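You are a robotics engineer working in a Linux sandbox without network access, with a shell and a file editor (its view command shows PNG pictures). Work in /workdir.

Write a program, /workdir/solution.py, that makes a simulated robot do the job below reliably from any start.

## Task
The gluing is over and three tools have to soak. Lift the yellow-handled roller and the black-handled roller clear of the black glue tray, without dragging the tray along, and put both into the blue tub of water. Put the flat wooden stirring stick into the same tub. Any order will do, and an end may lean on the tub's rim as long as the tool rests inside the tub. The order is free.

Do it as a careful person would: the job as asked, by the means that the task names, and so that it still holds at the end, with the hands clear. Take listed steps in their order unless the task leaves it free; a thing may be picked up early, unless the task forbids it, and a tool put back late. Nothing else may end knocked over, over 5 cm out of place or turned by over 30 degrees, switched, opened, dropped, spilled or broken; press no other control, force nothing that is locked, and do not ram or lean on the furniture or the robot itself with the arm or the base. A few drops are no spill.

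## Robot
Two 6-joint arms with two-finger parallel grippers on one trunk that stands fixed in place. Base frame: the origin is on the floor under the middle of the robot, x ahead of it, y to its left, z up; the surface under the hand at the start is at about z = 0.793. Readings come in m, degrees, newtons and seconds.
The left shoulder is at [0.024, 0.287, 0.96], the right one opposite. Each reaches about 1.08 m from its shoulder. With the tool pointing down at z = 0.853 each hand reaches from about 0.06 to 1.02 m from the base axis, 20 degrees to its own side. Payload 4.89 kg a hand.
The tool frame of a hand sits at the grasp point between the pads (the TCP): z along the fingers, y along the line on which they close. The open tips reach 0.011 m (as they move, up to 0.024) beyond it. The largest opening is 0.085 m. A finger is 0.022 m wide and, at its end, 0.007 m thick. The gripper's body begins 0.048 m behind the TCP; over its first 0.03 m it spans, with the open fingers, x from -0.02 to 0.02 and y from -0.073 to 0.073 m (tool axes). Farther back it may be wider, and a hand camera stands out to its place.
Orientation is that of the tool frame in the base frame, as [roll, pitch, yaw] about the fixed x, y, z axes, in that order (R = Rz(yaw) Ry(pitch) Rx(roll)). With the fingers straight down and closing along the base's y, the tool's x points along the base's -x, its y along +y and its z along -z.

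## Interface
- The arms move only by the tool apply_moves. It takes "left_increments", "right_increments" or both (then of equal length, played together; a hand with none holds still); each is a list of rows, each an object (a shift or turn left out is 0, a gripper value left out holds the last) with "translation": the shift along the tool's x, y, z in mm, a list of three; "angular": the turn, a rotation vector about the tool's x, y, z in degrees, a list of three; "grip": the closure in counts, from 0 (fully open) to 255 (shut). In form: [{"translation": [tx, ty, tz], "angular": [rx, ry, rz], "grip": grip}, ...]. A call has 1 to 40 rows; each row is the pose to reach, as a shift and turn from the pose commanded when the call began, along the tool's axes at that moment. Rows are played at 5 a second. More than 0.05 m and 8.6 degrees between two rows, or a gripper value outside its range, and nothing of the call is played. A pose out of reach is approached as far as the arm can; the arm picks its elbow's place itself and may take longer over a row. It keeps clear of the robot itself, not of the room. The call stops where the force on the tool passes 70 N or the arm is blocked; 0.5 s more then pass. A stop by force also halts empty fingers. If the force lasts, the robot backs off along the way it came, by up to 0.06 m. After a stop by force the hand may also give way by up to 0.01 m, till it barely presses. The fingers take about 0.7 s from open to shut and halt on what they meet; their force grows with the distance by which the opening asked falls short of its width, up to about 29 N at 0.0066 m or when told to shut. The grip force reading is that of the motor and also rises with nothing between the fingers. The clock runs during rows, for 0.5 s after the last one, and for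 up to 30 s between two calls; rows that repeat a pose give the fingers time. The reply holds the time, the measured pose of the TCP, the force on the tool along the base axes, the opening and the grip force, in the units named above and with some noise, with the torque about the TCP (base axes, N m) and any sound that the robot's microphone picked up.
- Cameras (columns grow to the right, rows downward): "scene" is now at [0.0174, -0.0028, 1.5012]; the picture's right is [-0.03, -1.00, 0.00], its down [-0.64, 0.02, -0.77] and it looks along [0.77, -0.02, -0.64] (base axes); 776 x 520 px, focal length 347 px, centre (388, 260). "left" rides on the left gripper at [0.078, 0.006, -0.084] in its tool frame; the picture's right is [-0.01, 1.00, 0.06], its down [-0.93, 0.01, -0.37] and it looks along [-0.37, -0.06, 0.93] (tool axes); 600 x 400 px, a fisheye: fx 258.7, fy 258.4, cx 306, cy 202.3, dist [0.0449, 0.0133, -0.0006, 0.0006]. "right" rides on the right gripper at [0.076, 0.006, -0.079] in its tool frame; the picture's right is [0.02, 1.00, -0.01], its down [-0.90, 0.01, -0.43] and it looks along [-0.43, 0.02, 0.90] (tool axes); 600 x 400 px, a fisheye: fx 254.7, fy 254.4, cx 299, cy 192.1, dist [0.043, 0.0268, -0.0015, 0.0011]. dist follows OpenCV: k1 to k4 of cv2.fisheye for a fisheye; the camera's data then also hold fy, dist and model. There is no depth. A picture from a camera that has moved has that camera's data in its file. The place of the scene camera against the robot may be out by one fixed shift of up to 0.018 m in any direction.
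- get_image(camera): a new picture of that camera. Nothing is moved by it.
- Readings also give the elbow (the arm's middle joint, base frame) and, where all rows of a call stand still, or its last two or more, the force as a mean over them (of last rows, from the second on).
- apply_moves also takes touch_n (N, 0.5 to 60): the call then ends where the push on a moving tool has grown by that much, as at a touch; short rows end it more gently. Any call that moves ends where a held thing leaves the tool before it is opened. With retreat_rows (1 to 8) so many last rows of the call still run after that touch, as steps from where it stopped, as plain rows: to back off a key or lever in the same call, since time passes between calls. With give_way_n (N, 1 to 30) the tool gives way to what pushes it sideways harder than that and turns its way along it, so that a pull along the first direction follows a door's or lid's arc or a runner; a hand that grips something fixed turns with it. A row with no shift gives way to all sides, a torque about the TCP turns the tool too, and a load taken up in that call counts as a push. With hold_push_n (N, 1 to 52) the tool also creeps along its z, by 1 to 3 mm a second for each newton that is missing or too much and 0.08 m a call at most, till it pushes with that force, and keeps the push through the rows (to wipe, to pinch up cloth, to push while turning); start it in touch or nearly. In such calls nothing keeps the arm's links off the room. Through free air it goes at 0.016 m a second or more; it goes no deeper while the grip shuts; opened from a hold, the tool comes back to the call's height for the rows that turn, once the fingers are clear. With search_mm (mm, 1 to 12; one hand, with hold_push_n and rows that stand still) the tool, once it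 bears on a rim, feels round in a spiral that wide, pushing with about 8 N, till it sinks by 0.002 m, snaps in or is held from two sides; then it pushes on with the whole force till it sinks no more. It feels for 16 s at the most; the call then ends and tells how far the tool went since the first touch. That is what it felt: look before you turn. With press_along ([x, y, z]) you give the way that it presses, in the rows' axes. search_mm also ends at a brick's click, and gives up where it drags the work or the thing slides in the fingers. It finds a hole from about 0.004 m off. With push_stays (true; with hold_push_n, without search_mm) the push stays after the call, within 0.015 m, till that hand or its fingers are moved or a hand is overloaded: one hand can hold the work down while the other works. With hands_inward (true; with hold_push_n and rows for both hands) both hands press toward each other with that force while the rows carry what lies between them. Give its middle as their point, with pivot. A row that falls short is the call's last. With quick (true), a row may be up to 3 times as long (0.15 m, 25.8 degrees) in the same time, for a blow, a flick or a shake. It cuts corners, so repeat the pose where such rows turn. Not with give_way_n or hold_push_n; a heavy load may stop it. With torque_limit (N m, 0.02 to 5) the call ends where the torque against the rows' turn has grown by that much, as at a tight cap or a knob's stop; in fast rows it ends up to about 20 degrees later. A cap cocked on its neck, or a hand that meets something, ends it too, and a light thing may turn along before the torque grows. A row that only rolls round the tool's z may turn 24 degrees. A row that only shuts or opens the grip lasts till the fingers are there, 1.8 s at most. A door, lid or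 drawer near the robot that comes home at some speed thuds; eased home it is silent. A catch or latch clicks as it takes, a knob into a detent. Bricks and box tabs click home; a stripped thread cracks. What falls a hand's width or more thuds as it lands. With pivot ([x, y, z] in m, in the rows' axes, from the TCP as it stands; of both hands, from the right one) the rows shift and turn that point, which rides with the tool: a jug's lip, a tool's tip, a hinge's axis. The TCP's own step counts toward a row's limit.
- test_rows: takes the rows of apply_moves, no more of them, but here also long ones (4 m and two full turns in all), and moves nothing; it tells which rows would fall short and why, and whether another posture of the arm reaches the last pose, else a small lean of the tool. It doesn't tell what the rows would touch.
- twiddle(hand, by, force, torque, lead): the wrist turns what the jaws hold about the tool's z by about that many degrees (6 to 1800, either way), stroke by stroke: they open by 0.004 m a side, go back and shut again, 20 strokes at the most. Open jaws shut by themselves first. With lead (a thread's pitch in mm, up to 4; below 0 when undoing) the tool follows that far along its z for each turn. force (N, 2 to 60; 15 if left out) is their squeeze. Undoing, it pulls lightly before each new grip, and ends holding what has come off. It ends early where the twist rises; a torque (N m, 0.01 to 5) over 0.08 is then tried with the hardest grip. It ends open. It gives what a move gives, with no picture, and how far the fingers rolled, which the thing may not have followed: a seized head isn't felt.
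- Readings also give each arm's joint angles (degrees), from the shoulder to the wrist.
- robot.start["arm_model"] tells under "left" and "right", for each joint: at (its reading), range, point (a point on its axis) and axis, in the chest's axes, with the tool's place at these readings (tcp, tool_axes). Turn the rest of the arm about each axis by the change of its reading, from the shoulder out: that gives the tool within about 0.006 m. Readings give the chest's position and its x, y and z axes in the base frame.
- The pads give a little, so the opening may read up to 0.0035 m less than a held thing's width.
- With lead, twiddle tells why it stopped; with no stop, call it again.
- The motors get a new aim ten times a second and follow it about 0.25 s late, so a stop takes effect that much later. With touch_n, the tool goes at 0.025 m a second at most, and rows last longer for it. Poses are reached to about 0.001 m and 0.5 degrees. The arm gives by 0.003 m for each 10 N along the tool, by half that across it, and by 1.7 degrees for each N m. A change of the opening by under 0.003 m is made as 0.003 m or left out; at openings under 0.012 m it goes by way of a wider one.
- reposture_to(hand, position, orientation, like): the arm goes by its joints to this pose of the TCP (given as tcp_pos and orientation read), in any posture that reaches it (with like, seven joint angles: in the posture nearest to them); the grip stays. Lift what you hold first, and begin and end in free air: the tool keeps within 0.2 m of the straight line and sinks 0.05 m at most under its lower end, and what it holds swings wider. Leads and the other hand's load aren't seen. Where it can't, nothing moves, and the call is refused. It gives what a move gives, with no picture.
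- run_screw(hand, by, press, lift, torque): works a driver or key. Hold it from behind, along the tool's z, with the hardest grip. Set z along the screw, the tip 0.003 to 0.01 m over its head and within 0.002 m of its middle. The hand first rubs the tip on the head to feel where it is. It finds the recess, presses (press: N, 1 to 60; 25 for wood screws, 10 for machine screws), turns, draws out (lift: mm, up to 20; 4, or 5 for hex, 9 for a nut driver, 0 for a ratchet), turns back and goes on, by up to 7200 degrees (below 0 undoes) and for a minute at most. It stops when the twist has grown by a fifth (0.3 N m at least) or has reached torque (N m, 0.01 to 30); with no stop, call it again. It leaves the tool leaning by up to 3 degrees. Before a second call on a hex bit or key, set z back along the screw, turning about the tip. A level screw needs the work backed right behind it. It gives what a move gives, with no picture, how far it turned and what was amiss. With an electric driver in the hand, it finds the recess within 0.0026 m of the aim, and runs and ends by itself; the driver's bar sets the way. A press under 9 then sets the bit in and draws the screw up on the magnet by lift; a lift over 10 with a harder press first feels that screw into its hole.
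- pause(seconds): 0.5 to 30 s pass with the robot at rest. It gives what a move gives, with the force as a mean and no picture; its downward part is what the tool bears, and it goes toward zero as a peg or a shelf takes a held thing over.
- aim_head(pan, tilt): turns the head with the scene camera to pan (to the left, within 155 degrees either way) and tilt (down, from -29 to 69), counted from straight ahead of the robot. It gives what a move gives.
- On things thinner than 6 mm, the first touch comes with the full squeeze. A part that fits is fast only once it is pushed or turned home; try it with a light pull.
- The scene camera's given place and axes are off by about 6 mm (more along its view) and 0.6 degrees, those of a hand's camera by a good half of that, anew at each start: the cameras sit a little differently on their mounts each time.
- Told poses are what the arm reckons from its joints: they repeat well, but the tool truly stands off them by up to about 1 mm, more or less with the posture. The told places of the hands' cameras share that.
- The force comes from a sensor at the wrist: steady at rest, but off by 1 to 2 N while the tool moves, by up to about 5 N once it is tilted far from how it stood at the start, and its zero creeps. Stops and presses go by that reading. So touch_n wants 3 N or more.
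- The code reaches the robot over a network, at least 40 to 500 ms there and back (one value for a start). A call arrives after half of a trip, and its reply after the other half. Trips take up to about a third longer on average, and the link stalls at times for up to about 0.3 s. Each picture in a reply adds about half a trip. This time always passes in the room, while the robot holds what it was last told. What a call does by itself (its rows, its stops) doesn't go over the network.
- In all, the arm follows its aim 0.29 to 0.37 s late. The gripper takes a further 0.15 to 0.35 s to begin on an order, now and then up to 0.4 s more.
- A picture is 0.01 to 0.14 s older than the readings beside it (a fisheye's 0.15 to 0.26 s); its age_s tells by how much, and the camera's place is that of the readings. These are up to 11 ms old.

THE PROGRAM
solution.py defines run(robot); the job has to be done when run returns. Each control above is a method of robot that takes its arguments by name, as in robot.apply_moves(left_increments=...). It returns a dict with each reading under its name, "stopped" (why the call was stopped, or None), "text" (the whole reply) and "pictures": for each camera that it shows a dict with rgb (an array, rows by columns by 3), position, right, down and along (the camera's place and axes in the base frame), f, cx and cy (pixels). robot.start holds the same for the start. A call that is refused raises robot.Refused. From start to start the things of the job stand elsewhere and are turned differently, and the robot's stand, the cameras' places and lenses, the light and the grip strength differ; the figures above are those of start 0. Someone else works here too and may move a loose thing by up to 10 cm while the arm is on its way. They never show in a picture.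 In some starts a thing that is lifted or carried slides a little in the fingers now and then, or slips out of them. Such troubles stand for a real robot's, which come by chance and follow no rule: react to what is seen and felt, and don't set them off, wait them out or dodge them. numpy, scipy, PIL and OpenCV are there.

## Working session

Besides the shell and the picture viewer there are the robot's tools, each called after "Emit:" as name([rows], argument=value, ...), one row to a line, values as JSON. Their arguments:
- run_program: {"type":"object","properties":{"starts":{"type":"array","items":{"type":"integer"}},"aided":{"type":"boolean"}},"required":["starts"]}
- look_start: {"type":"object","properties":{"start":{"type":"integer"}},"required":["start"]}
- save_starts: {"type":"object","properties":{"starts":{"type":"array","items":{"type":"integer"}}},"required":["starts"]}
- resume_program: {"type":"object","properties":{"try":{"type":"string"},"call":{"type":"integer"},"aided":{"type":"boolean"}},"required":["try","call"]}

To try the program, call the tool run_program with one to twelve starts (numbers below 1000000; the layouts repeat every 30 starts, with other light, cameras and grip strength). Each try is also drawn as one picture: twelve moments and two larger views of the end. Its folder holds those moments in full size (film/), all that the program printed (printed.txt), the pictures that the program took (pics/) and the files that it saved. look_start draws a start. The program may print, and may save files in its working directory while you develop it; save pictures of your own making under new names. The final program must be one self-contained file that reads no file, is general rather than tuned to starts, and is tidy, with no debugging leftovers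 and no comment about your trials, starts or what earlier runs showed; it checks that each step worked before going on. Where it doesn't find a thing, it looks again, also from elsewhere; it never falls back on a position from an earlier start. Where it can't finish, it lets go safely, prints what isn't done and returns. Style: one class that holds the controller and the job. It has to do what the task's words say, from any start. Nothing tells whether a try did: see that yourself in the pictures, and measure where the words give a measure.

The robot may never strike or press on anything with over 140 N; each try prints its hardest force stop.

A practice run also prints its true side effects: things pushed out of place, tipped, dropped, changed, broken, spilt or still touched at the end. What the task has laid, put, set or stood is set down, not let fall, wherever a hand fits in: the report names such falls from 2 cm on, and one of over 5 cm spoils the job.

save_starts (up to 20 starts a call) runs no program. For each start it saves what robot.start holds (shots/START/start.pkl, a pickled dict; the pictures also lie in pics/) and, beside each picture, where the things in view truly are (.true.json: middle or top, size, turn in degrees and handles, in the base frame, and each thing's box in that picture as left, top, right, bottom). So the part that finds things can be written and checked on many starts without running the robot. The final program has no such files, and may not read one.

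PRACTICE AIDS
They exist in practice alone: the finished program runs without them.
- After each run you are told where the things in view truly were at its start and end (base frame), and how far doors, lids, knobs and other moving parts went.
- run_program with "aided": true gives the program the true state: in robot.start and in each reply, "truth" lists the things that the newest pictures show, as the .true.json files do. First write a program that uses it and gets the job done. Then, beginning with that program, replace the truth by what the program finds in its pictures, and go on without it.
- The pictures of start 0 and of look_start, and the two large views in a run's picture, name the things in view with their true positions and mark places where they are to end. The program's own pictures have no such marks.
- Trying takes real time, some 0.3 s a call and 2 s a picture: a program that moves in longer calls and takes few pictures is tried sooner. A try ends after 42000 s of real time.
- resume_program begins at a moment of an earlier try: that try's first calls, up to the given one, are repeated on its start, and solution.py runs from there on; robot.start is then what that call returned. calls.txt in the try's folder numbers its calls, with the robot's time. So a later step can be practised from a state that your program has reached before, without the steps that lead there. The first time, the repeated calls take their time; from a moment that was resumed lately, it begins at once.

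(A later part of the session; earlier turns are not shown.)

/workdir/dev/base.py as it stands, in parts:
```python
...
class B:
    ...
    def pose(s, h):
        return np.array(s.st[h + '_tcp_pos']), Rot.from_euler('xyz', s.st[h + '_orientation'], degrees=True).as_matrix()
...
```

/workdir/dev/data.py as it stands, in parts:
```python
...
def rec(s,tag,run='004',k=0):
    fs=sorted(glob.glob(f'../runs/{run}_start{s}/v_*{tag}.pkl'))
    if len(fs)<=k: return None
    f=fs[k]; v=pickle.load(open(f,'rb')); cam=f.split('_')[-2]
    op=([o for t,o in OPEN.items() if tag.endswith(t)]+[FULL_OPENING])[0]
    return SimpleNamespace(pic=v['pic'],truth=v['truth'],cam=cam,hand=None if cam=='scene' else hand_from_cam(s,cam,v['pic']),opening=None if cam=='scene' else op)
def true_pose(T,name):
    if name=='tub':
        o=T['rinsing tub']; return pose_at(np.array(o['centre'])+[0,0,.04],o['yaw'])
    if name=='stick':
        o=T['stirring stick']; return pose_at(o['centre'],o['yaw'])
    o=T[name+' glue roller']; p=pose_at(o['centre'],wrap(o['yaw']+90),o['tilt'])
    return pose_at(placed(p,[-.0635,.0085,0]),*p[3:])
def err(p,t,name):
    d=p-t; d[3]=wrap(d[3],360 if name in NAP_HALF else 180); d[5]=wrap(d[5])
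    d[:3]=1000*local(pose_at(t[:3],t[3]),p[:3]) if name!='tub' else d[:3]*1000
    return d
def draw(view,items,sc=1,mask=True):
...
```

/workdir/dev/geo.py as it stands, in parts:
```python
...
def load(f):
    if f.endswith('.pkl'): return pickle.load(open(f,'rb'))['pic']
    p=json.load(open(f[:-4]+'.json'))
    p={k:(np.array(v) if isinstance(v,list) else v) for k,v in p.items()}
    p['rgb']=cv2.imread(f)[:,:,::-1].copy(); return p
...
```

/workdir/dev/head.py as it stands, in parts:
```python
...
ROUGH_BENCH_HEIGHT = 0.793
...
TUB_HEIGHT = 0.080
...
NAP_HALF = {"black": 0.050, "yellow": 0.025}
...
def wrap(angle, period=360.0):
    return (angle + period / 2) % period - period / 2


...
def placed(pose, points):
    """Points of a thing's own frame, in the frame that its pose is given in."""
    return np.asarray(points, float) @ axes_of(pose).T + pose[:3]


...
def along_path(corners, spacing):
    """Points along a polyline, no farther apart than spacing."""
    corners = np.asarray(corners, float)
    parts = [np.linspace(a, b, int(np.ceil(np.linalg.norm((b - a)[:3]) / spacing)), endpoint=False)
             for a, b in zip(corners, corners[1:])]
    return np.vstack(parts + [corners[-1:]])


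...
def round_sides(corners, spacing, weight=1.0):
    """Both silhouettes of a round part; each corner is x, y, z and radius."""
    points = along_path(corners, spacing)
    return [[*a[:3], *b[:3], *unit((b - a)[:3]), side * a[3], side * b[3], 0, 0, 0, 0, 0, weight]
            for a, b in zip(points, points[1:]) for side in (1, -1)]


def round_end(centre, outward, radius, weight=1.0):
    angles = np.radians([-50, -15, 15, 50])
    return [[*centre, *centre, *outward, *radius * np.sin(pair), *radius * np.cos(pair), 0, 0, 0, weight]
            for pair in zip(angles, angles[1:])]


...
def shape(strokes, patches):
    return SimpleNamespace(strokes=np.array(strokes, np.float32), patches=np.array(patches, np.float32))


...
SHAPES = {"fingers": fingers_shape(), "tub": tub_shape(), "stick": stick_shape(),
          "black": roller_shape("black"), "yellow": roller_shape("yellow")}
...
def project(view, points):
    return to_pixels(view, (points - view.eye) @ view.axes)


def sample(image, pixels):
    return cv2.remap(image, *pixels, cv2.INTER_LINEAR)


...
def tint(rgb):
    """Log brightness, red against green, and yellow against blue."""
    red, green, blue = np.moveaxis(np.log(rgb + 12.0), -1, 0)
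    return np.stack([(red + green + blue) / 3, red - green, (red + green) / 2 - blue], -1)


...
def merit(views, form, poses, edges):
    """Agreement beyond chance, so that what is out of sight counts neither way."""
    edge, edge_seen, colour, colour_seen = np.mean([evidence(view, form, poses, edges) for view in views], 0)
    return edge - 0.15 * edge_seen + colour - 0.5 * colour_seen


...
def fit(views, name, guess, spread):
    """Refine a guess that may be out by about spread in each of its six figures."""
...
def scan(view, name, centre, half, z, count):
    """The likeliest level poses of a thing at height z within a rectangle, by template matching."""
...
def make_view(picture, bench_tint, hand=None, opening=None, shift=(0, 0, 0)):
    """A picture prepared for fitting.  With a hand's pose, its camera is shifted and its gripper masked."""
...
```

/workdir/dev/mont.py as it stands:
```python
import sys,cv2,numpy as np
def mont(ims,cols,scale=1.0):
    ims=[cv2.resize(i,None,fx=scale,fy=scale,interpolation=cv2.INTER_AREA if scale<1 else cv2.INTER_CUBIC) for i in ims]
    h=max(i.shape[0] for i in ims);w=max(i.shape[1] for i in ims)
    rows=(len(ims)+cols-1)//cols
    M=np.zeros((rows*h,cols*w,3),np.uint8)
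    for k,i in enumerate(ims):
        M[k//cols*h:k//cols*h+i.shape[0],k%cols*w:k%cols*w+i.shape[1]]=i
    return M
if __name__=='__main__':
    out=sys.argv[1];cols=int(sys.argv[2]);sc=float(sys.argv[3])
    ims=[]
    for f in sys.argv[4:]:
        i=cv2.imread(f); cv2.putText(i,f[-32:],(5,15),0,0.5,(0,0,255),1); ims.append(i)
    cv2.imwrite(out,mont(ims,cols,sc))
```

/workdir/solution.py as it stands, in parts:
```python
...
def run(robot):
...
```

```bash
cd /workdir/dev; cat > t2.py <<'E'
from data import *
cal=pickle.load(open('cal.pkl','rb'))
def V(s,tag,run='004',k=0):
    r=rec(s,tag,run,k)
    if r is None: return None,None
    if r.cam=='scene': return make_view(r.pic,None),r
    sh,bt=cal[s,r.cam]
    return make_view(r.pic,bt,r.hand,r.opening,sh),r
STARTS=(0,1,2,4,5,6,7,8,9,10)
if __name__=='__main__':
  for s in STARTS:
    vs=[V(s,t) for t in ('scene_survey','left_survey','right_survey','left_park')]
    T=vs[0][1].truth; tp=true_pose(T,'tub')
    t0=time.time()
    c=scan(vs[0][0],'tub',(0.6,0),(0.25,0.5),ROUGH_BENCH_HEIGHT+TUB_HEIGHT,2); t1=time.time()
    f=fit([vs[0][0]],'tub',c[0],[.01,.01,.008,3,0,0]); t2=time.time()
    g=fit([v[0] for v in vs[1:3]],'tub',f.pose,[.012,.012,.008,3,0,0])
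    print(s,'scan',err(c[0],tp,'tub')[:4],'scene',err(f.pose,tp,'tub')[:4],'e%.2f c%.2f'%(f.edge,f.colour),'hands',err(g.pose,tp,'tub')[:4],'e%.2f c%.2f s%.2f'%(g.edge,g.colour,g.seen),'%.1f %.1f'%(t1-t0,t2-t1))
E
python3 t2.py
```

```text
0 scan [5. 8. 0. 0.] scene [14.5  4.7 -8.7 -0.7] e0.89 c0.98 hands [ 2.3 -0.8 -2.1 -0.1] e0.94 c0.94 s0.85 0.3 0.1
1 scan [  7.   0. -10.   0.] scene [ 5.5 -1.6 -8.5 -0. ] e0.91 c0.97 hands [ 1.8  0.5 -3.5 -0.9] e0.95 c0.94 s0.64 0.2 0.1
2 scan [ -5. -19.   3.   0.] scene [  0.5 -20.1  -2.6   1.2] e0.89 c1.00 hands [-1.1 -1.3 -5.9  0.8] e0.89 c1.00 s0.66 0.2 0.1
4 scan [-12.  -1.  -7.   0.] scene [ -4.6  -6.6 -13.7  -0.3] e0.87 c0.98 hands [ -0.2  -4.1 -10.8   0.7] e0.89 c0.99 s0.67 0.2 0.1
5 scan [8. 7. 1. 0.] scene [13.2  7.9 -7.3 -0.4] e0.94 c1.00 hands [-0.3 -1.1 -1.  -0.6] e0.95 c0.98 s0.57 0.2 0.1
6 scan [ 4.  0. -7.  0.] scene [ 11.8  -0.7 -14.6   0.1] e0.91 c0.97 hands [-1.1 -1.7 -1.6  0.2] e0.94 c0.99 s0.64 0.3 0.1
7 scan [-14.   5. -14.   1.] scene [-12.6   3.1 -16.4   0. ] e0.94 c1.00 hands [-3.1 -0.5 -3.3 -0.2] e0.94 c0.98 s0.71 0.3 0.1
8 scan [-8.  4. -3. -1.] scene [  0.1   7.8 -10.9  -0.4] e0.93 c0.97 hands [-1.4 -0.8 -0.9  0.1] e0.91 c0.97 s0.55 0.3 0.1
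9 scan [11. -5. -5. -1.] scene [ 8.  -6.  -1.3 -0.8] e0.93 c0.98 hands [ 1.7 -2.  -6.9 -0.6] e0.90 c0.96 s0.65 0.2 0.1
10 scan [-1.  2. -9.  1.] scene [ -0.4   3.2 -12.1   0.1] e0.91 c0.99 hands [ 0.1 -0.5 -1.4  0.2] e0.93 c0.96 s0.69 0.2 0.1
```

```bash
cd /workdir/dev; python3 -c "
import json,glob
for n in ('rinsing tub','stirring stick','black glue roller','yellow glue roller','glue tray'):
    S=set()
    for f in glob.glob('../shots/*/pics/*.true.json'):
        d=json.load(open(f)); d=d['things'] if isinstance(d,dict) else d
        for o in d:
            if o['name']==n: S.add(tuple(o['size']))
    print(n,S)
"
cat > t3.py <<'E'
from t2 import *
ims=[]
for s in (4,9):
  for t in ('stickafter','blaafter'):
    v,r=V(s,t); tp=true_pose(r.truth,'tub')
    f=fit([v],'tub',tp,[.004,.004,.004,1,0,0]); print(err(f.pose,tp,'tub'),f.edge)
    cv2.imwrite(f'/tmp/a{len(ims)}.png',draw(v,[('tub',f.pose)],1.5)); ims.append(f'/tmp/a{len(ims)}.png')
import subprocess; subprocess.run(['python3','mont.py','m1.png','2','1']+ims)
E
python3 t3.py
```

```text
rinsing tub {(0.2, 0.16, 0.08)}
stirring stick {(0.19, 0.018, 0.004)}
black glue roller {(0.112, 0.247, 0.018)}
yellow glue roller {(0.062, 0.247, 0.018)}
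glue tray {(0.2, 0.32, 0.046)}
[-1.6 -0.7 -0.1  0.5  0.   0. ] 0.97261316
[-0.4  1.2 -1.1  0.5  0.   0. ] 0.9057133
[-1.4 -0.4 -0.8 -0.2  0.   0. ] 0.96741855
[-0.2 -0.   0.1 -0.3  0.   0. ] 0.8960167
```

View /workdir/dev/m1.png

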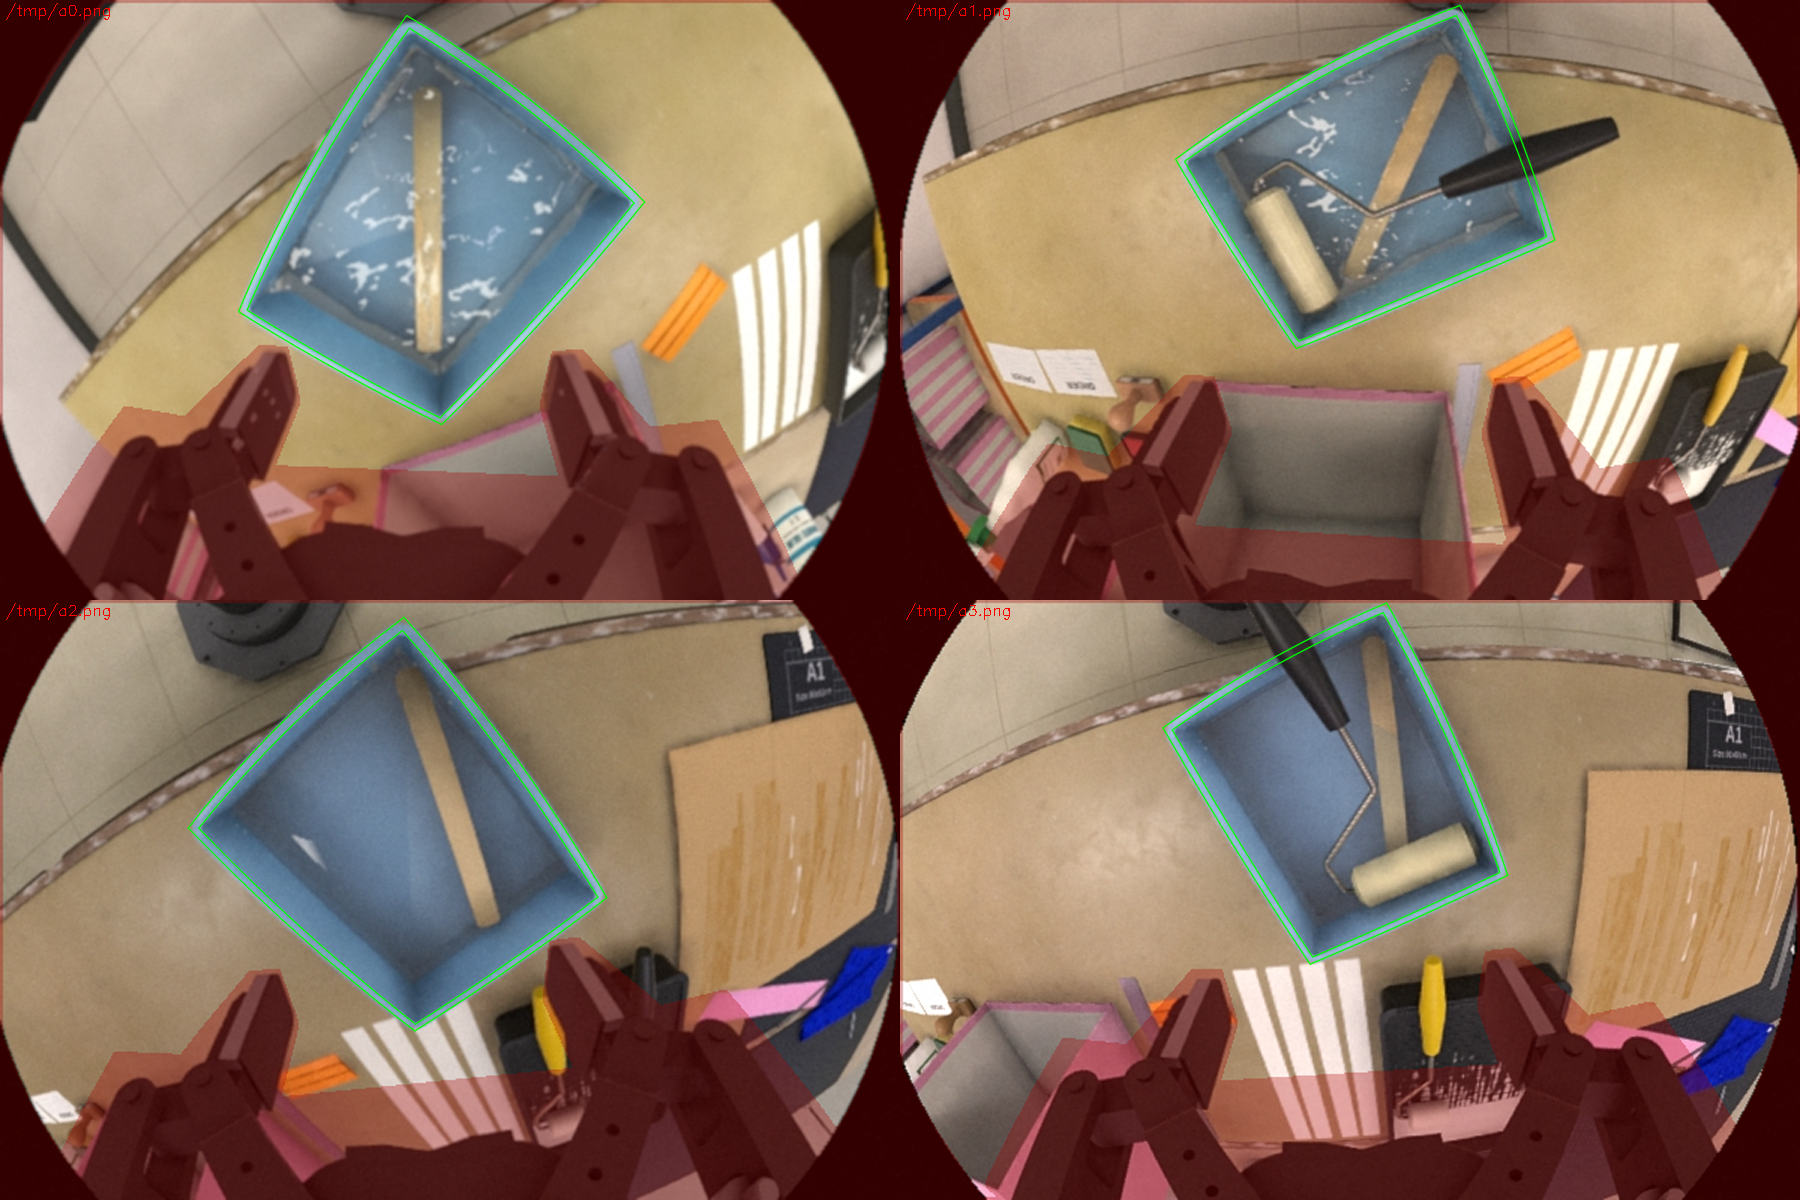

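```bash
cd /workdir/dev; cat > t4.py <<'E'
from t2 import *
def fm(f,tp,n): return '%s m%.2f e%.2f c%.2f s%.2f'%(err(f.pose,tp,n)[:4 if n in('tub','stick') else 6],f.merit,f.edge,f.colour,f.seen)
if __name__=='__main__':
 for s in STARTS:
  for t in ('scene_survey','right_survey'):
    v,r=V(s,t); tp=true_pose(r.truth,'stick'); z0=r.truth['rinsing tub']['foot_top_z'][0]
    t0=time.time()
    c=scan(v,'stick',(0.6,-0.2),(0.25,0.45),z0+.002,4); t1=time.time()
    fs=[fit([v],'stick',g,[.004,.004,0,2,0,0]) for g in c]
    k=np.argsort([-f.merit for f in fs])
    false=[f.merit for f in fs if np.linalg.norm(f.pose[:2]-tp[:2])>.06]
    print(s,t[:5],k[0],fm(fs[k[0]],tp,'stick'),'next %.2f'%fs[k[1]].merit,'false %.2f'%max(false+[0]),'%.1f %.1f'%(t1-t0,time.time()-t1))
  for t in ('stick140','stick45'):
    v,r=V(s,t); tp=true_pose(r.truth,'stick')
    c=scan(v,'stick',v.hand[:2],(0.12,0.12),z0+.002,2)
    fs=[fit([v],'stick',g,[.004,.004,0,2,0,0]) for g in c]
    k=np.argsort([-f.merit for f in fs])
    print('   ',t,k[0],fm(fs[k[0]],tp,'stick'),'next %.2f'%fs[k[1]].merit)
E
python3 t4.py
```

```text
0 scene 0 [-11.    6.4   0.    0.6] m0.93 e0.83 c1.00 s1.00 next 0.75 false 0.75 0.1 0.2
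0 right 0 [ 0.8 -0.3  0.  -0.1] m1.01 e0.91 c1.00 s1.00 next 0.77 false 0.77 0.1 0.2
    stick140 0 [-1.7 -1.2  0.  -0.2] m1.05 e0.95 c1.00 s1.00 next 1.05
    stick45 0 [-1.1 -1.1  0.  -0.1] m1.08 e0.98 c1.00 s1.00 next 1.08
1 scene 0 [-6.5 -1.1 -0.   0.4] m0.94 e0.84 c1.00 s1.00 next 0.93 false 0.70 0.1 0.2
1 right 0 [-0.3  1.7 -0.   0.1] m1.01 e0.91 c1.00 s1.00 next 1.01 false 0.75 0.1 0.2
    stick140 1 [ 0.7 -0.4 -0.  -0.3] m1.01 e0.92 c0.99 s1.00 next 1.00
    stick45 0 [ 4.5 -0.2 -0.  -0.2] m0.96 e0.94 c1.00 s0.92 next 0.96
2 scene 2 [-23.6 -16.7  -0.    0.8] m1.00 e0.90 c1.00 s1.00 next 1.00 false 0.81 0.1 0.2
2 right 1 [-3.3 -0.9 -0.   0.7] m1.03 e0.94 c0.99 s1.00 next 1.03 false 0.64 0.1 0.2
    stick140 0 [-1.2 -1.5 -0.   0.3] m1.08 e0.98 c1.00 s1.00 next 1.07
    stick45 0 [-2.8 -1.  -0.   0.1] m0.78 e0.99 c1.00 s0.70 next 0.77
4 scene 0 [ 1.2 17.4 -0.  -0.3] m1.02 e0.92 c1.00 s1.00 next 1.02 false 0.00 0.2 0.2
4 right 0 [-3.4  0.7 -0.   0.5] m1.03 e0.93 c1.00 s1.00 next 1.03 false 0.00 0.2 0.2
    stick140 0 [ 1.1  1.2 -0.   0.5] m1.06 e0.96 c1.00 s1.00 next 1.06
    stick45 0 [ 0.8  0.6 -0.   0.5] m1.00 e0.97 c1.00 s0.91 next 0.69
5 scene 3 [  4.6 -10.9  -0.   -0.4] m0.96 e0.87 c0.98 s1.00 next 0.96 false 0.69 0.1 0.2
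5 right 0 [-6.3  1.3 -0.  -0.5] m0.74 e0.89 c1.00 s0.73 next 0.68 false 0.68 0.2 0.2
    stick140 0 [ 0.2  0.2 -0.  -0.5] m0.92 e0.83 c0.97 s1.00 next 0.81
    stick45 0 [ 1.9 -0.  -0.  -0.5] m0.88 e0.93 c0.98 s0.83 next 0.87
6 scene 0 [-2.2 -5.1 -0.  -0.3] m1.08 e0.98 c1.00 s1.00 next 1.08 false 0.81 0.1 0.2
6 right 1 [-1.1  0.8 -0.  -0.1] m1.07 e0.97 c1.00 s1.00 next 1.07 false 0.73 0.1 0.2
    stick140 1 [-0.7  1.1 -0.  -0.2] m1.08 e0.98 c1.00 s1.00 next 1.08
    stick45 0 [-0.4  0.3 -0.  -0.1] m1.08 e0.98 c1.00 s1.00 next 1.08
7 scene 0 [ -9.6 -23.4  -0.    0.3] m0.94 e0.84 c1.00 s1.00 next 0.64 false 0.64 0.1 0.2
7 right 0 [ 1.4 -3.3 -0.   0.5] m0.95 e0.85 c1.00 s1.00 next 0.95 false 0.70 0.2 0.2
    stick140 0 [-0.8 -0.1 -0.   0.6] m1.02 e0.92 c1.00 s1.00 next 1.01
    stick45 0 [-2.5 -0.3 -0.   0.3] m1.03 e0.93 c1.00 s1.00 next 1.03
8 scene 3 [12.9 -7.5  0.  -0. ] m1.04 e0.94 c1.00 s1.00 next 1.03 false 0.68 0.2 0.2
8 right 1 [ 1.4 -0.3  0.   0.4] m1.02 e0.93 c0.99 s1.00 next 1.02 false 0.71 0.2 0.2
    stick140 0 [ 0.8 -0.1  0.   0.2] m1.06 e0.96 c0.99 s1.00 next 1.06
    stick45 0 [163.4  84.1   0.  -66.8] m0.58 e0.63 c0.78 s0.93 next 0.57
9 scene 0 [-3.6  2.8  0.  -0.6] m1.03 e0.93 c1.00 s1.00 next 1.03 false 0.68 0.2 0.2
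9 right 1 [-0.4  2.6  0.   0.2] m1.03 e0.93 c1.00 s1.00 next 1.03 false 0.75 0.2 0.2
    stick140 1 [ 0.6 -0.2  0.   0.4] m1.06 e0.96 c1.00 s1.00 next 1.06
    stick45 0 [-2.3  1.   0.  -0.3] m0.71 e0.99 c1.00 s0.62 next 0.71
10 scene 2 [-0.2  2.8 -0.   1.1] m1.05 e0.95 c1.00 s1.00 next 1.05 false 0.65 0.1 0.2
10 right 1 [ 0.4 -0.4 -0.   0.1] m1.08 e0.98 c1.00 s1.00 next 1.08 false 0.79 0.2 0.2
    stick140 0 [-0.4 -0.8 -0.  -0.1] m1.08 e0.98 c1.00 s1.00 next 1.08
    stick45 0 [ 1.2  0.3 -0.  -0.6] m0.79 e0.99 c1.00 s0.70 next 0.79
```

```bash
cd /workdir/dev; cat > t5.py <<'E'
from t4 import *
for s in STARTS:
  for n in ('black','yellow'):
   for t in ('scene_survey','left_survey'):
    v,r=V(s,t); tp=true_pose(r.truth,n); z0=r.truth['rinsing tub']['foot_top_z'][0]
    t0=time.time()
    c=scan(v,n,(0.75,0.25),(0.25,0.3),z0+.053,4); t1=time.time()
    fs=[fit([v],n,g+[0,0,.002,0,2,0],[.004,.004,0,2,0,0]) for g in c]
    k=np.argsort([-f.merit for f in fs])
    false=[f.merit for f in fs if np.linalg.norm(f.pose[:2]-tp[:2])>.04 or abs(wrap(f.pose[3]-tp[3]))>15]
    print(s,n[:3],t[:4],k[0],fm(fs[k[0]],tp,n),'false %.2f'%max(false+[0]),'%.1f'%(t1-t0))
E
python3 t5.py
```

```text
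0 bla scen 0 [13.8 11.7  0.8  1.8 -0.   0. ] m0.73 e0.49 c1.00 s1.00 false 0.70 0.3
0 bla left 0 [-0.2  1.6  0.8  0.2 -0.   0. ] m1.04 e0.79 c1.00 s1.00 false 0.72 0.3
0 yel scen 0 [10.4  8.3  0.8 -0.  -0.   0. ] m0.89 e0.64 c1.00 s1.00 false 0.00 0.3
0 yel left 2 [-1.1  1.7  0.8  0.7 -0.   0. ] m1.03 e0.78 c1.00 s1.00 false 0.00 0.3
1 bla scen 0 [ 5.   2.4  0.8  2.2 -0.   0. ] m0.81 e0.56 c1.00 s1.00 false 0.00 0.3
1 bla left 0 [ 2.8  0.4  0.8 -0.1 -0.   0. ] m1.05 e0.81 c1.00 s0.99 false 0.66 0.3
1 yel scen 1 [  10.9    1.7    0.8    1.7   -0.  -180. ] m0.86 e0.64 c0.97 s1.00 false 0.00 0.3
1 yel left 2 [ 1.3  2.2  0.8 -1.1 -0.   0. ] m1.06 e0.81 c1.00 s1.00 false 0.00 0.3
2 bla scen 0 [ -3.9 -13.6   0.8  -0.8  -0.    0. ] m0.77 e0.52 c1.00 s1.00 false 0.00 0.3
2 bla left 0 [-1.   1.7  0.8  0.1 -0.   0. ] m1.04 e0.79 c1.00 s1.00 false 0.54 0.3
2 yel scen 0 [ -3.6 -15.4   0.8   0.4  -0.    0. ] m0.93 e0.68 c1.00 s1.00 false 0.00 0.3
2 yel left 2 [-0.7  2.5  0.8  0.  -0.   0. ] m1.03 e0.78 c1.00 s1.00 false 0.42 0.2
4 bla scen 0 [-3.2  2.3 -0.2 -1.  -0.   0. ] m0.73 e0.48 c1.00 s1.00 false 0.71 0.3
4 bla left 0 [-0.2  3.1 -0.2  0.6 -0.   0. ] m1.03 e0.78 c1.00 s1.00 false 0.61 0.3
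4 yel scen 0 [-8.2  0.1 -0.2  0.2 -0.   0. ] m0.85 e0.60 c1.00 s1.00 false 0.63 0.3
4 yel left 2 [-0.1  5.2 -0.2  0.1 -0.   0. ] m0.81 e0.76 c0.75 s1.00 false 0.30 0.3
5 bla scen 2 [39.9 41.7  0.8 -3.3 -0.   0. ] m0.84 e0.60 c0.99 s1.00 false 0.84 0.3
5 bla left 0 [-1.4  0.6  0.8 -0.6 -0.   0. ] m0.99 e0.74 c1.00 s1.00 false 0.72 0.3
5 yel scen 0 [-12.6  -3.    0.7  -0.8  -1.    0. ] m0.86 e0.72 c0.87 s1.00 false 0.65 0.2
5 yel left 0 [ 0.6  4.2  0.7 -0.3 -1.   0. ] m0.84 e0.82 c0.71 s1.00 false 0.46 0.2
6 bla scen 0 [-6.2  0.6  0.8  2.3 -0.   0. ] m0.78 e0.54 c0.99 s1.00 false 0.66 0.3
6 bla left 0 [-3.   1.6  0.8 -0.  -0.   0. ] m1.02 e0.78 c0.99 s1.00 false 0.71 0.3
6 yel scen 0 [-2.8  1.5  0.8  2.6 -0.   0. ] m0.95 e0.70 c1.00 s1.00 false 0.63 0.2
6 yel left 0 [-3.3  2.3  0.8 -0.2 -0.   0. ] m0.90 e0.84 c1.00 s0.79 false 0.63 0.2
7 bla scen 0 [-27.4   6.5  -0.2  -0.9  -0.    0. ] m0.84 e0.59 c1.00 s1.00 false 0.73 0.3
7 bla left 0 [-2.9  1.7 -0.2 -0.6 -0.   0. ] m1.02 e0.77 c1.00 s1.00 false 0.64 0.3
7 yel scen 2 [-28.5   2.4  -0.2  -0.3  -0.    0. ] m1.04 e0.79 c1.00 s1.00 false 0.00 0.2
7 yel left 0 [-4.1  2.1 -0.2 -1.1 -0.   0. ] m1.08 e0.83 c1.00 s1.00 false 0.00 0.2
8 bla scen 1 [-10.8   5.5   0.8   2.2  -0.    0. ] m0.75 e0.50 c1.00 s1.00 false 0.65 0.3
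8 bla left 0 [-2.7  1.5  0.8  0.2 -0.   0. ] m0.99 e0.77 c1.00 s0.96 false 0.63 0.3
8 yel scen 3 [-10.6   5.5   0.8   2.6  -0.    0. ] m0.93 e0.69 c1.00 s1.00 false 0.00 0.3
8 yel left 0 [-3.1  2.4  0.8  0.3 -0.   0. ] m1.09 e0.84 c1.00 s1.00 false 0.00 0.2
9 bla scen 3 [12.6 -1.9 -0.2 -1.5 -0.   0. ] m0.82 e0.57 c1.00 s1.00 false 0.00 0.3
9 bla left 0 [ 3.1  3.1 -0.2 -0.3 -0.   0. ] m0.94 e0.78 c1.00 s0.90 false 0.61 0.3
9 yel scen 3 [ 3.7 -4.9 -0.2  0.9 -0.   0. ] m0.90 e0.65 c1.00 s1.00 false 0.00 0.2
9 yel left 1 [-0.1  2.  -0.2 -0.2 -0.   0. ] m1.08 e0.83 c1.00 s1.00 false 0.00 0.2
10 bla scen 0 [-8.8  5.5 -0.2 -0.7 -0.   0. ] m0.77 e0.52 c1.00 s1.00 false 0.70 0.3
10 bla left 0 [ 1.8  3.1 -0.2  0.2 -0.   0. ] m0.86 e0.80 c1.00 s0.81 false 0.61 0.3
10 yel scen 3 [-9.1  3.2 -0.2  0.5 -0.   0. ] m0.89 e0.64 c1.00 s1.00 false 0.00 0.2
10 yel left 2 [ 2.1  1.8 -0.2 -0.2 -0.   0. ] m1.06 e0.81 c1.00 s1.00 false 0.00 0.3
```

```bash
cd /workdir/dev; sed -i 's/\[-.0635,.0085,0\]/[-.0635,.0105,0]/' data.py; cat >> data.py <<'E'
def crop(view,items,sc=3,pad=25,mask=False):
    im=draw(view,items,sc,mask); P=[]
    for n,p in items: P.append(np.column_stack(project(view,placed(p,SHAPES[n].strokes[:,:3]))))
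    P=np.vstack(P); lo=np.maximum(P.min(0)-pad,0)*sc; hi=(P.max(0)+pad)*sc
    return im[int(lo[1]):int(hi[1]),int(lo[0]):int(hi[0])]
def sheet(ims,cols,size,out='m1.png'):
    cells=[]
    for im in ims:
        k=min(size[0]/im.shape[1],size[1]/im.shape[0]); im=cv2.resize(im,None,fx=k,fy=k,interpolation=cv2.INTER_AREA)
        c=np.zeros((size[1],size[0],3),np.uint8); c[:im.shape[0],:im.shape[1]]=im[:size[1],:size[0]]; cells.append(c)
    while len(cells)%cols: cells.append(cells[0]*0)
    cv2.imwrite(out,np.vstack([np.hstack(cells[i:i+cols]) for i in range(0,len(cells),cols)]))
E
cat > t6.py <<'E'
from t4 import *
ims=[]
for s in STARTS:
  for n in ('black','yellow'):
    vs=[V(s,n[:3]+t) for t in ('A','B','pre')]
    if vs[0][0] is None: continue
    tp=true_pose(vs[0][1].truth,n)
    f=fit([v[0] for v in vs[:2]],n,tp+[.003,-.003,.004,2,2,0],[.004,.004,.006,2,3,3])
    g=fit([vs[2][0]],n,f.pose,[.003,.003,0,2,0,0])
    print(s,n[:3],fm(f,tp,n),'| pre',fm(g,tp,n))
    if s in (4,): ims+=[crop(vs[0][0],[(n,f.pose)],4),crop(vs[2][0],[(n,g.pose)],2,mask=True)]
    if s==4:
        v,r=V(s,n[:3]+'after'); tp=true_pose(r.truth,n); f=fit([v],n,tp,[.004,.004,.004,2,3,5]); ims.append(crop(v,[(n,f.pose)],3))
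sheet(ims,3,(600,560))
E
python3 t6.py
```

```text
0 bla [-0.6 -0.6 -0.3  0.1 -0.9 -0.7] m0.96 e0.72 c1.00 s0.97 | pre [-0.9 -0.4 -0.3  0.4 -0.9 -0.7] m0.61 e0.78 c1.00 s0.50
0 yel [-2.4 -1.8 -4.9  1.2 -3.2  1.1] m1.10 e0.85 c1.00 s1.00 | pre [ 0.8 -0.2 -4.9  0.8 -3.2  1.1] m0.76 e0.95 c0.99 s0.59
1 bla [-2.3 -0.9 -5.   0.1 -2.9 -1. ] m1.02 e0.80 c0.99 s0.97 | pre [ 1.3  0.4 -5.  -0.  -2.9 -1. ] m0.58 e0.76 c0.88 s0.58
1 yel [-0.9  1.6 -3.1 -0.8 -1.8  0.7] m1.08 e0.83 c1.00 s1.00 | pre [-0.1  1.  -3.1 -1.  -1.8  0.7] m0.78 e0.88 c1.00 s0.66
2 bla [-2.5 -0.6 -3.7  0.3 -2.3  0.6] m1.02 e0.80 c1.00 s0.95 | pre [-3.8  0.3 -3.7  0.3 -2.3  0.6] m0.79 e0.62 c0.99 s0.86
2 yel [-2.1 -0.2 -1.6  0.2 -1.2  3.2] m1.08 e0.83 c1.00 s1.00 | pre [-1.1  0.1 -1.6  0.  -1.2  3.2] m0.93 e0.74 c1.00 s0.90
4 bla [-2.   0.5 -4.1  0.5 -2.   0.3] m1.00 e0.77 c1.00 s0.97 | pre [-0.1  0.1 -4.1  0.5 -2.   0.3] m0.73 e0.72 c0.99 s0.76
4 yel [-1.9  1.1 -3.1  0.5 -1.8  1.9] m0.92 e0.85 c0.78 s1.00 | pre [ 0.1  0.5 -3.1  0.5 -1.8  1.9] m0.58 e0.80 c0.61 s0.79
5 bla [-1.4  0.1 -4.4 -0.4 -1.5  0.8] m0.92 e0.71 c1.00 s0.94 | pre [ 0.8  0.4 -4.4 -0.7 -1.5  0.8] m0.69 e0.66 c1.00 s0.78
5 yel [-1.9  1.6 -2.1 -0.  -3.2  3.7] m0.89 e0.82 c0.77 s1.00 | pre [-4.1  1.8 -2.1 -0.7 -3.2  3.7] m0.73 e0.97 c0.84 s0.64
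6 bla [-4.1 -0.1 -4.6  0.1 -2.9 -0.1] m0.97 e0.75 c1.00 s0.95 | pre [-0.4  0.4 -4.6  0.6 -2.9 -0.1] m0.59 e0.77 c0.97 s0.50
6 yel [-2.7  0.7 -5.5  0.2 -2.4  4.2] m1.10 e0.85 c1.00 s1.00 | pre [ 0.5  1.2 -5.5  0.2 -2.4  4.2] m0.74 e0.90 c1.00 s0.59
7 bla [-4.1  0.7 -4.5 -0.5 -2.3 -0.1] m0.98 e0.76 c1.00 s0.95 | pre [-3.7  1.2 -4.5 -0.3 -2.3 -0.1] m0.63 e0.67 c1.00 s0.63
7 yel [-4.   0.9 -5.9 -0.7 -2.5  0.4] m1.10 e0.85 c1.00 s1.00 | pre [-0.4  1.7 -5.9 -1.  -2.5  0.4] m0.79 e0.87 c1.00 s0.68
8 bla [-2.7 -0.7 -2.6  0.1 -1.4 -0.6] m0.95 e0.73 c1.00 s0.95 | pre [-0.6  0.2 -2.6  0.7 -1.4 -0.6] m0.55 e0.68 c1.00 s0.48
8 yel [-3.4 -0.5 -4.5  0.5 -2.3  1.7] m1.12 e0.87 c1.00 s1.00 | pre [-0.3  0.  -4.5  0.4 -2.3  1.7] m0.72 e0.89 c1.00 s0.56
9 bla [ 0.1  1.2  0.3 -0.7 -0.7 -1.2] m0.90 e0.71 c1.00 s0.89 | pre [ 0.1  1.3  0.3 -0.2 -0.7 -1.2] m0.55 e0.68 c1.00 s0.48
9 yel [-2.2  0.5 -3.1 -0.3 -2.8  1.5] m1.09 e0.87 c1.00 s0.95 | pre [ 0.3  0.6 -3.1 -0.4 -2.8  1.5] m0.72 e0.89 c1.00 s0.56
10 bla [-0.8  0.3 -0.2 -0.5 -1.6 -1. ] m0.97 e0.74 c1.00 s0.96 | pre [ 0.3  0.5 -0.2 -0.2 -1.6 -1. ] m0.60 e0.76 c1.00 s0.50
10 yel [-2.6 -0.6 -1.6  0.  -2.8  2.8] m1.12 e0.87 c1.00 s1.00 | pre [-0.1 -0.6 -1.6 -0.  -2.8  2.8] m0.75 e0.92 c1.00 s0.58
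```

View /workdir/dev/m1.png

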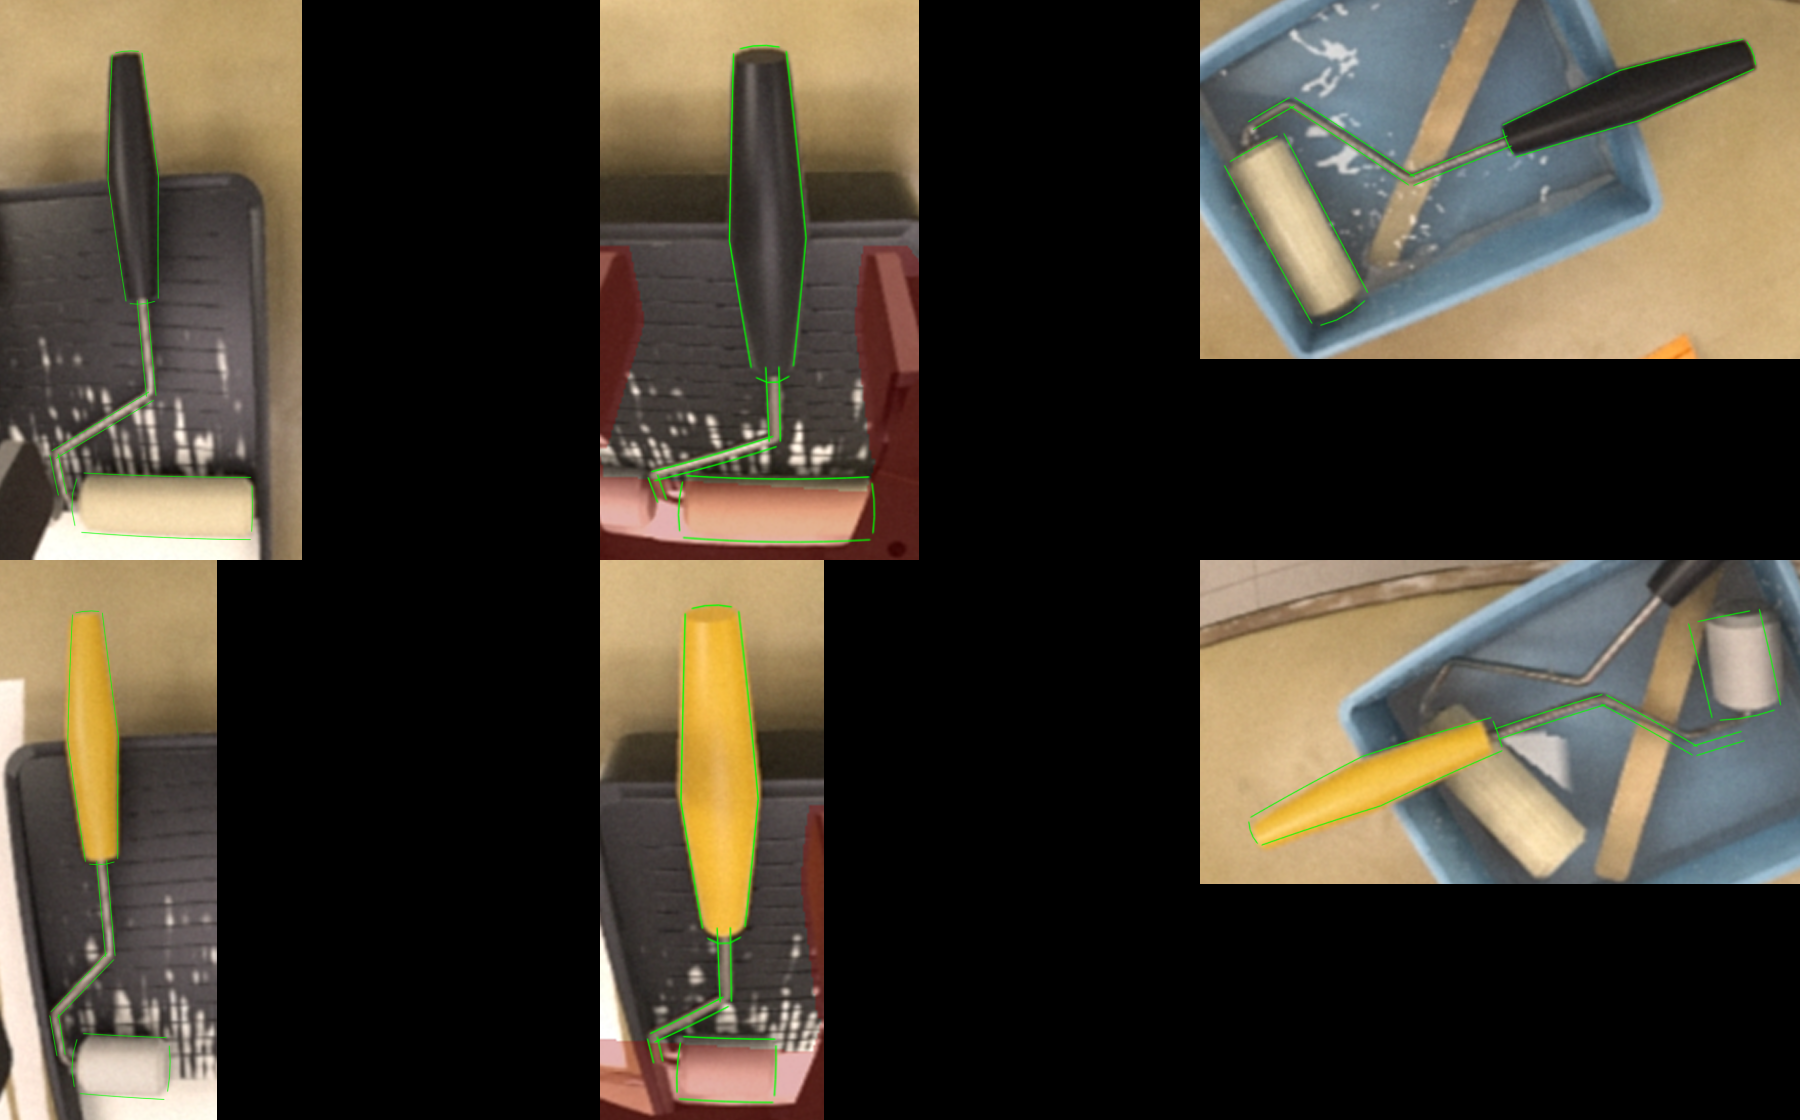

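```bash
cd /workdir/dev; cat > t7.py <<'E'
from t4 import *
import head
from scipy.optimize import minimize
names=['h0','h1','hm','r0','rm','r1','k1','k2','ky','wr','reach','nr','nhb','nhy','ny']
x0=np.array([-60,60,0,7,12,8,112,150,12,2.5,183,18,50,25,0.])
def build(x,c):
    h0,h1,hm,r0,rm,r1,k1,k2,ky,wr,reach,nr,nhb,nhy,ny=x/1000
    half=nhb if c=='black' else nhy; H=NAP_HALF[c]
    handle=[(h0,0,0,r0),(hm,0,0,rm),(h1,0,0,r1)]
    wire=[(a,b,0,wr) for a,b in ((h1,0),(k1,0),(k2,-H-ky),(reach-.005,-H-ky))]
    nap=[(reach,ny-half,0,nr),(reach,ny+half,0,nr)]
    st=round_sides(handle,.011)+round_sides(wire,.016,.8)+round_sides(nap,.0135)
    st+=round_end(handle[0][:3],(-1,0,0),r0,1.5)+round_end(handle[-1][:3],(1,0,0),r1)+round_end(nap[0][:3],(0,-1,0),nr)+round_end(nap[1][:3],(0,1,0),nr)
    return shape(st,SHAPES[c].patches)
D=[]
for s in STARTS:
  for n in ('black','yellow'):
    vs=[V(s,n[:3]+t) for t in ('A','B','pre')]
    tp=true_pose(vs[0][1].truth,n); z0=vs[0][1].truth['rinsing tub']['foot_top_z'][0]
    if abs(tp[3])>90: continue
    tp[2]=z0+.0548; tp[4]=2.1
    D.append([[v[0] for v in vs],n,tp,tp.copy()])
x=x0.copy()
for it in range(3):
    for c in NAP_HALF: SHAPES[c]=build(x,c)
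    for d in D: d[2]=fit(d[0],d[1],d[2],[.002,.002,0,1,0,0]).pose
    def f(x):
        F={c:build(x,c) for c in NAP_HALF}
        return np.mean([merit(d[0],F[d[1]],d[2][None],'sharp')[0] for d in D])
    for i in range(len(x)):
        ds=np.array([-2,-1,-.5,-.25,0,.25,.5,1,2])*(2 if names[i] in('hm','k1','k2') else 1)
        vals=[f(x+np.eye(len(x))[i]*d) for d in ds]; x[i]+=ds[np.argmax(vals)]
    print(f(x),dict(zip(names,x.round(2).tolist())))
    print(np.mean([err(d[2],d[3],d[1]) for d in D],0))
E
python3 t7.py
cat > t8.py <<'E'
from t4 import *
np.set_printoptions(precision=2)
for s in STARTS:
  out=[]
  for t in ('scene_survey','left_survey','yelpre'):
    v,r=V(s,t); T=tint(cv2.GaussianBlur(v.rgb,(0,0),.8))-v.bench_tint
    tp=true_pose(r.truth,'yellow'); f=fit([v],'yellow',tp,[.012,.012,0,2,0,0] if t[0]=='s' else [.003,.003,0,2,0,0])
    P=placed(f.pose,along_path([(-.05,0,0),(.05,0,0)],.005))[None]
    out.append(np.median(sample(T,project(v,P))[0],0))
  v,r=V(s,'left_survey'); T=tint(cv2.GaussianBlur(v.rgb,(0,0),.8))-v.bench_tint
  P=placed(true_pose(r.truth,'black'),along_path([(-.05,0,0),(.05,0,0)],.005))[None]
  print(s,'bench',v.bench_tint,'yel',*out,'blk',np.median(sample(T,project(v,P))[0],0))
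E
python3 t8.py
```

```text
1.0986406 {'h0': -60.0, 'h1': 58.0, 'hm': -4.0, 'r0': 7.0, 'rm': 12.0, 'r1': 7.75, 'k1': 110.0, 'k2': 149.5, 'ky': 12.0, 'wr': 2.0, 'reach': 185.0, 'nr': 17.0, 'nhb': 49.0, 'nhy': 24.0, 'ny': 0.25}
[-0.8  0.3 -0.  -0.1 -0.   0. ]
1.1344075 {'h0': -59.5, 'h1': 56.0, 'hm': -3.0, 'r0': 7.0, 'rm': 12.0, 'r1': 8.25, 'k1': 110.0, 'k2': 149.5, 'ky': 12.0, 'wr': 1.75, 'reach': 185.0, 'nr': 16.75, 'nhb': 48.5, 'nhy': 23.5, 'ny': 0.25}
[-1.2  0.3 -0.  -0.  -0.   0. ]
1.1386148 {'h0': -59.5, 'h1': 56.0, 'hm': -2.5, 'r0': 7.0, 'rm': 12.0, 'r1': 8.25, 'k1': 109.5, 'k2': 150.0, 'ky': 12.0, 'wr': 1.75, 'reach': 185.0, 'nr': 16.75, 'nhb': 48.5, 'nhy': 23.5, 'ny': 0.25}
[-1.2  0.3 -0.  -0.  -0.   0. ]
0 bench [5.06 0.06 0.3 ] yel [-0.1   0.18  0.84] [-0.08  0.15  0.82] [-0.08  0.15  0.78] blk [-0.81 -0.06 -0.34]
1 bench [5.12 0.13 0.37] yel [-0.04  0.08  0.9 ] [-0.11  0.04  1.08] [-0.1  0.1  1. ] blk [-0.7  -0.11 -0.39]
2 bench [4.93 0.1  0.38] yel [-0.22  0.18  1.35] [-0.1   0.19  1.02] [-0.08  0.19  0.96] blk [-0.74 -0.08 -0.38]
4 bench [5.12 0.16 0.41] yel [-0.14  0.08  0.76] [-0.    0.06  0.51] [0.   0.08 0.49] blk [-0.77 -0.07 -0.34]
5 bench [5.02 0.21 0.37] yel [-0.08  0.16  0.63] [0.   0.13 0.49] [-0.11  0.16  0.59] blk [-0.8  -0.1  -0.31]
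6 bench [4.73 0.1  0.27] yel [-0.15  0.02  1.63] [-0.18  0.05  1.79] [-0.28  0.06  1.64] blk [-0.62 -0.09 -0.3 ]
7 bench [5.1  0.09 0.33] yel [-0.27  0.03  1.33] [-0.13  0.01  1.04] [-0.31  0.03  1.08] blk [-0.75 -0.08 -0.33]
8 bench [ 4.8  -0.01  0.24] yel [-0.35  0.13  1.55] [-0.13  0.14  1.  ] [-0.17  0.15  1.  ] blk [-0.81 -0.06 -0.34]
9 bench [5.04 0.17 0.32] yel [-0.3   0.03  1.52] [-0.16  0.05  0.98] [-0.32  0.05  1.  ] blk [-0.85 -0.1  -0.29]
10 bench [4.86 0.17 0.43] yel [-0.18  0.08  1.27] [-0.06  0.06  1.12] [-0.26  0.06  1.13] blk [-0.66 -0.07 -0.29]
```

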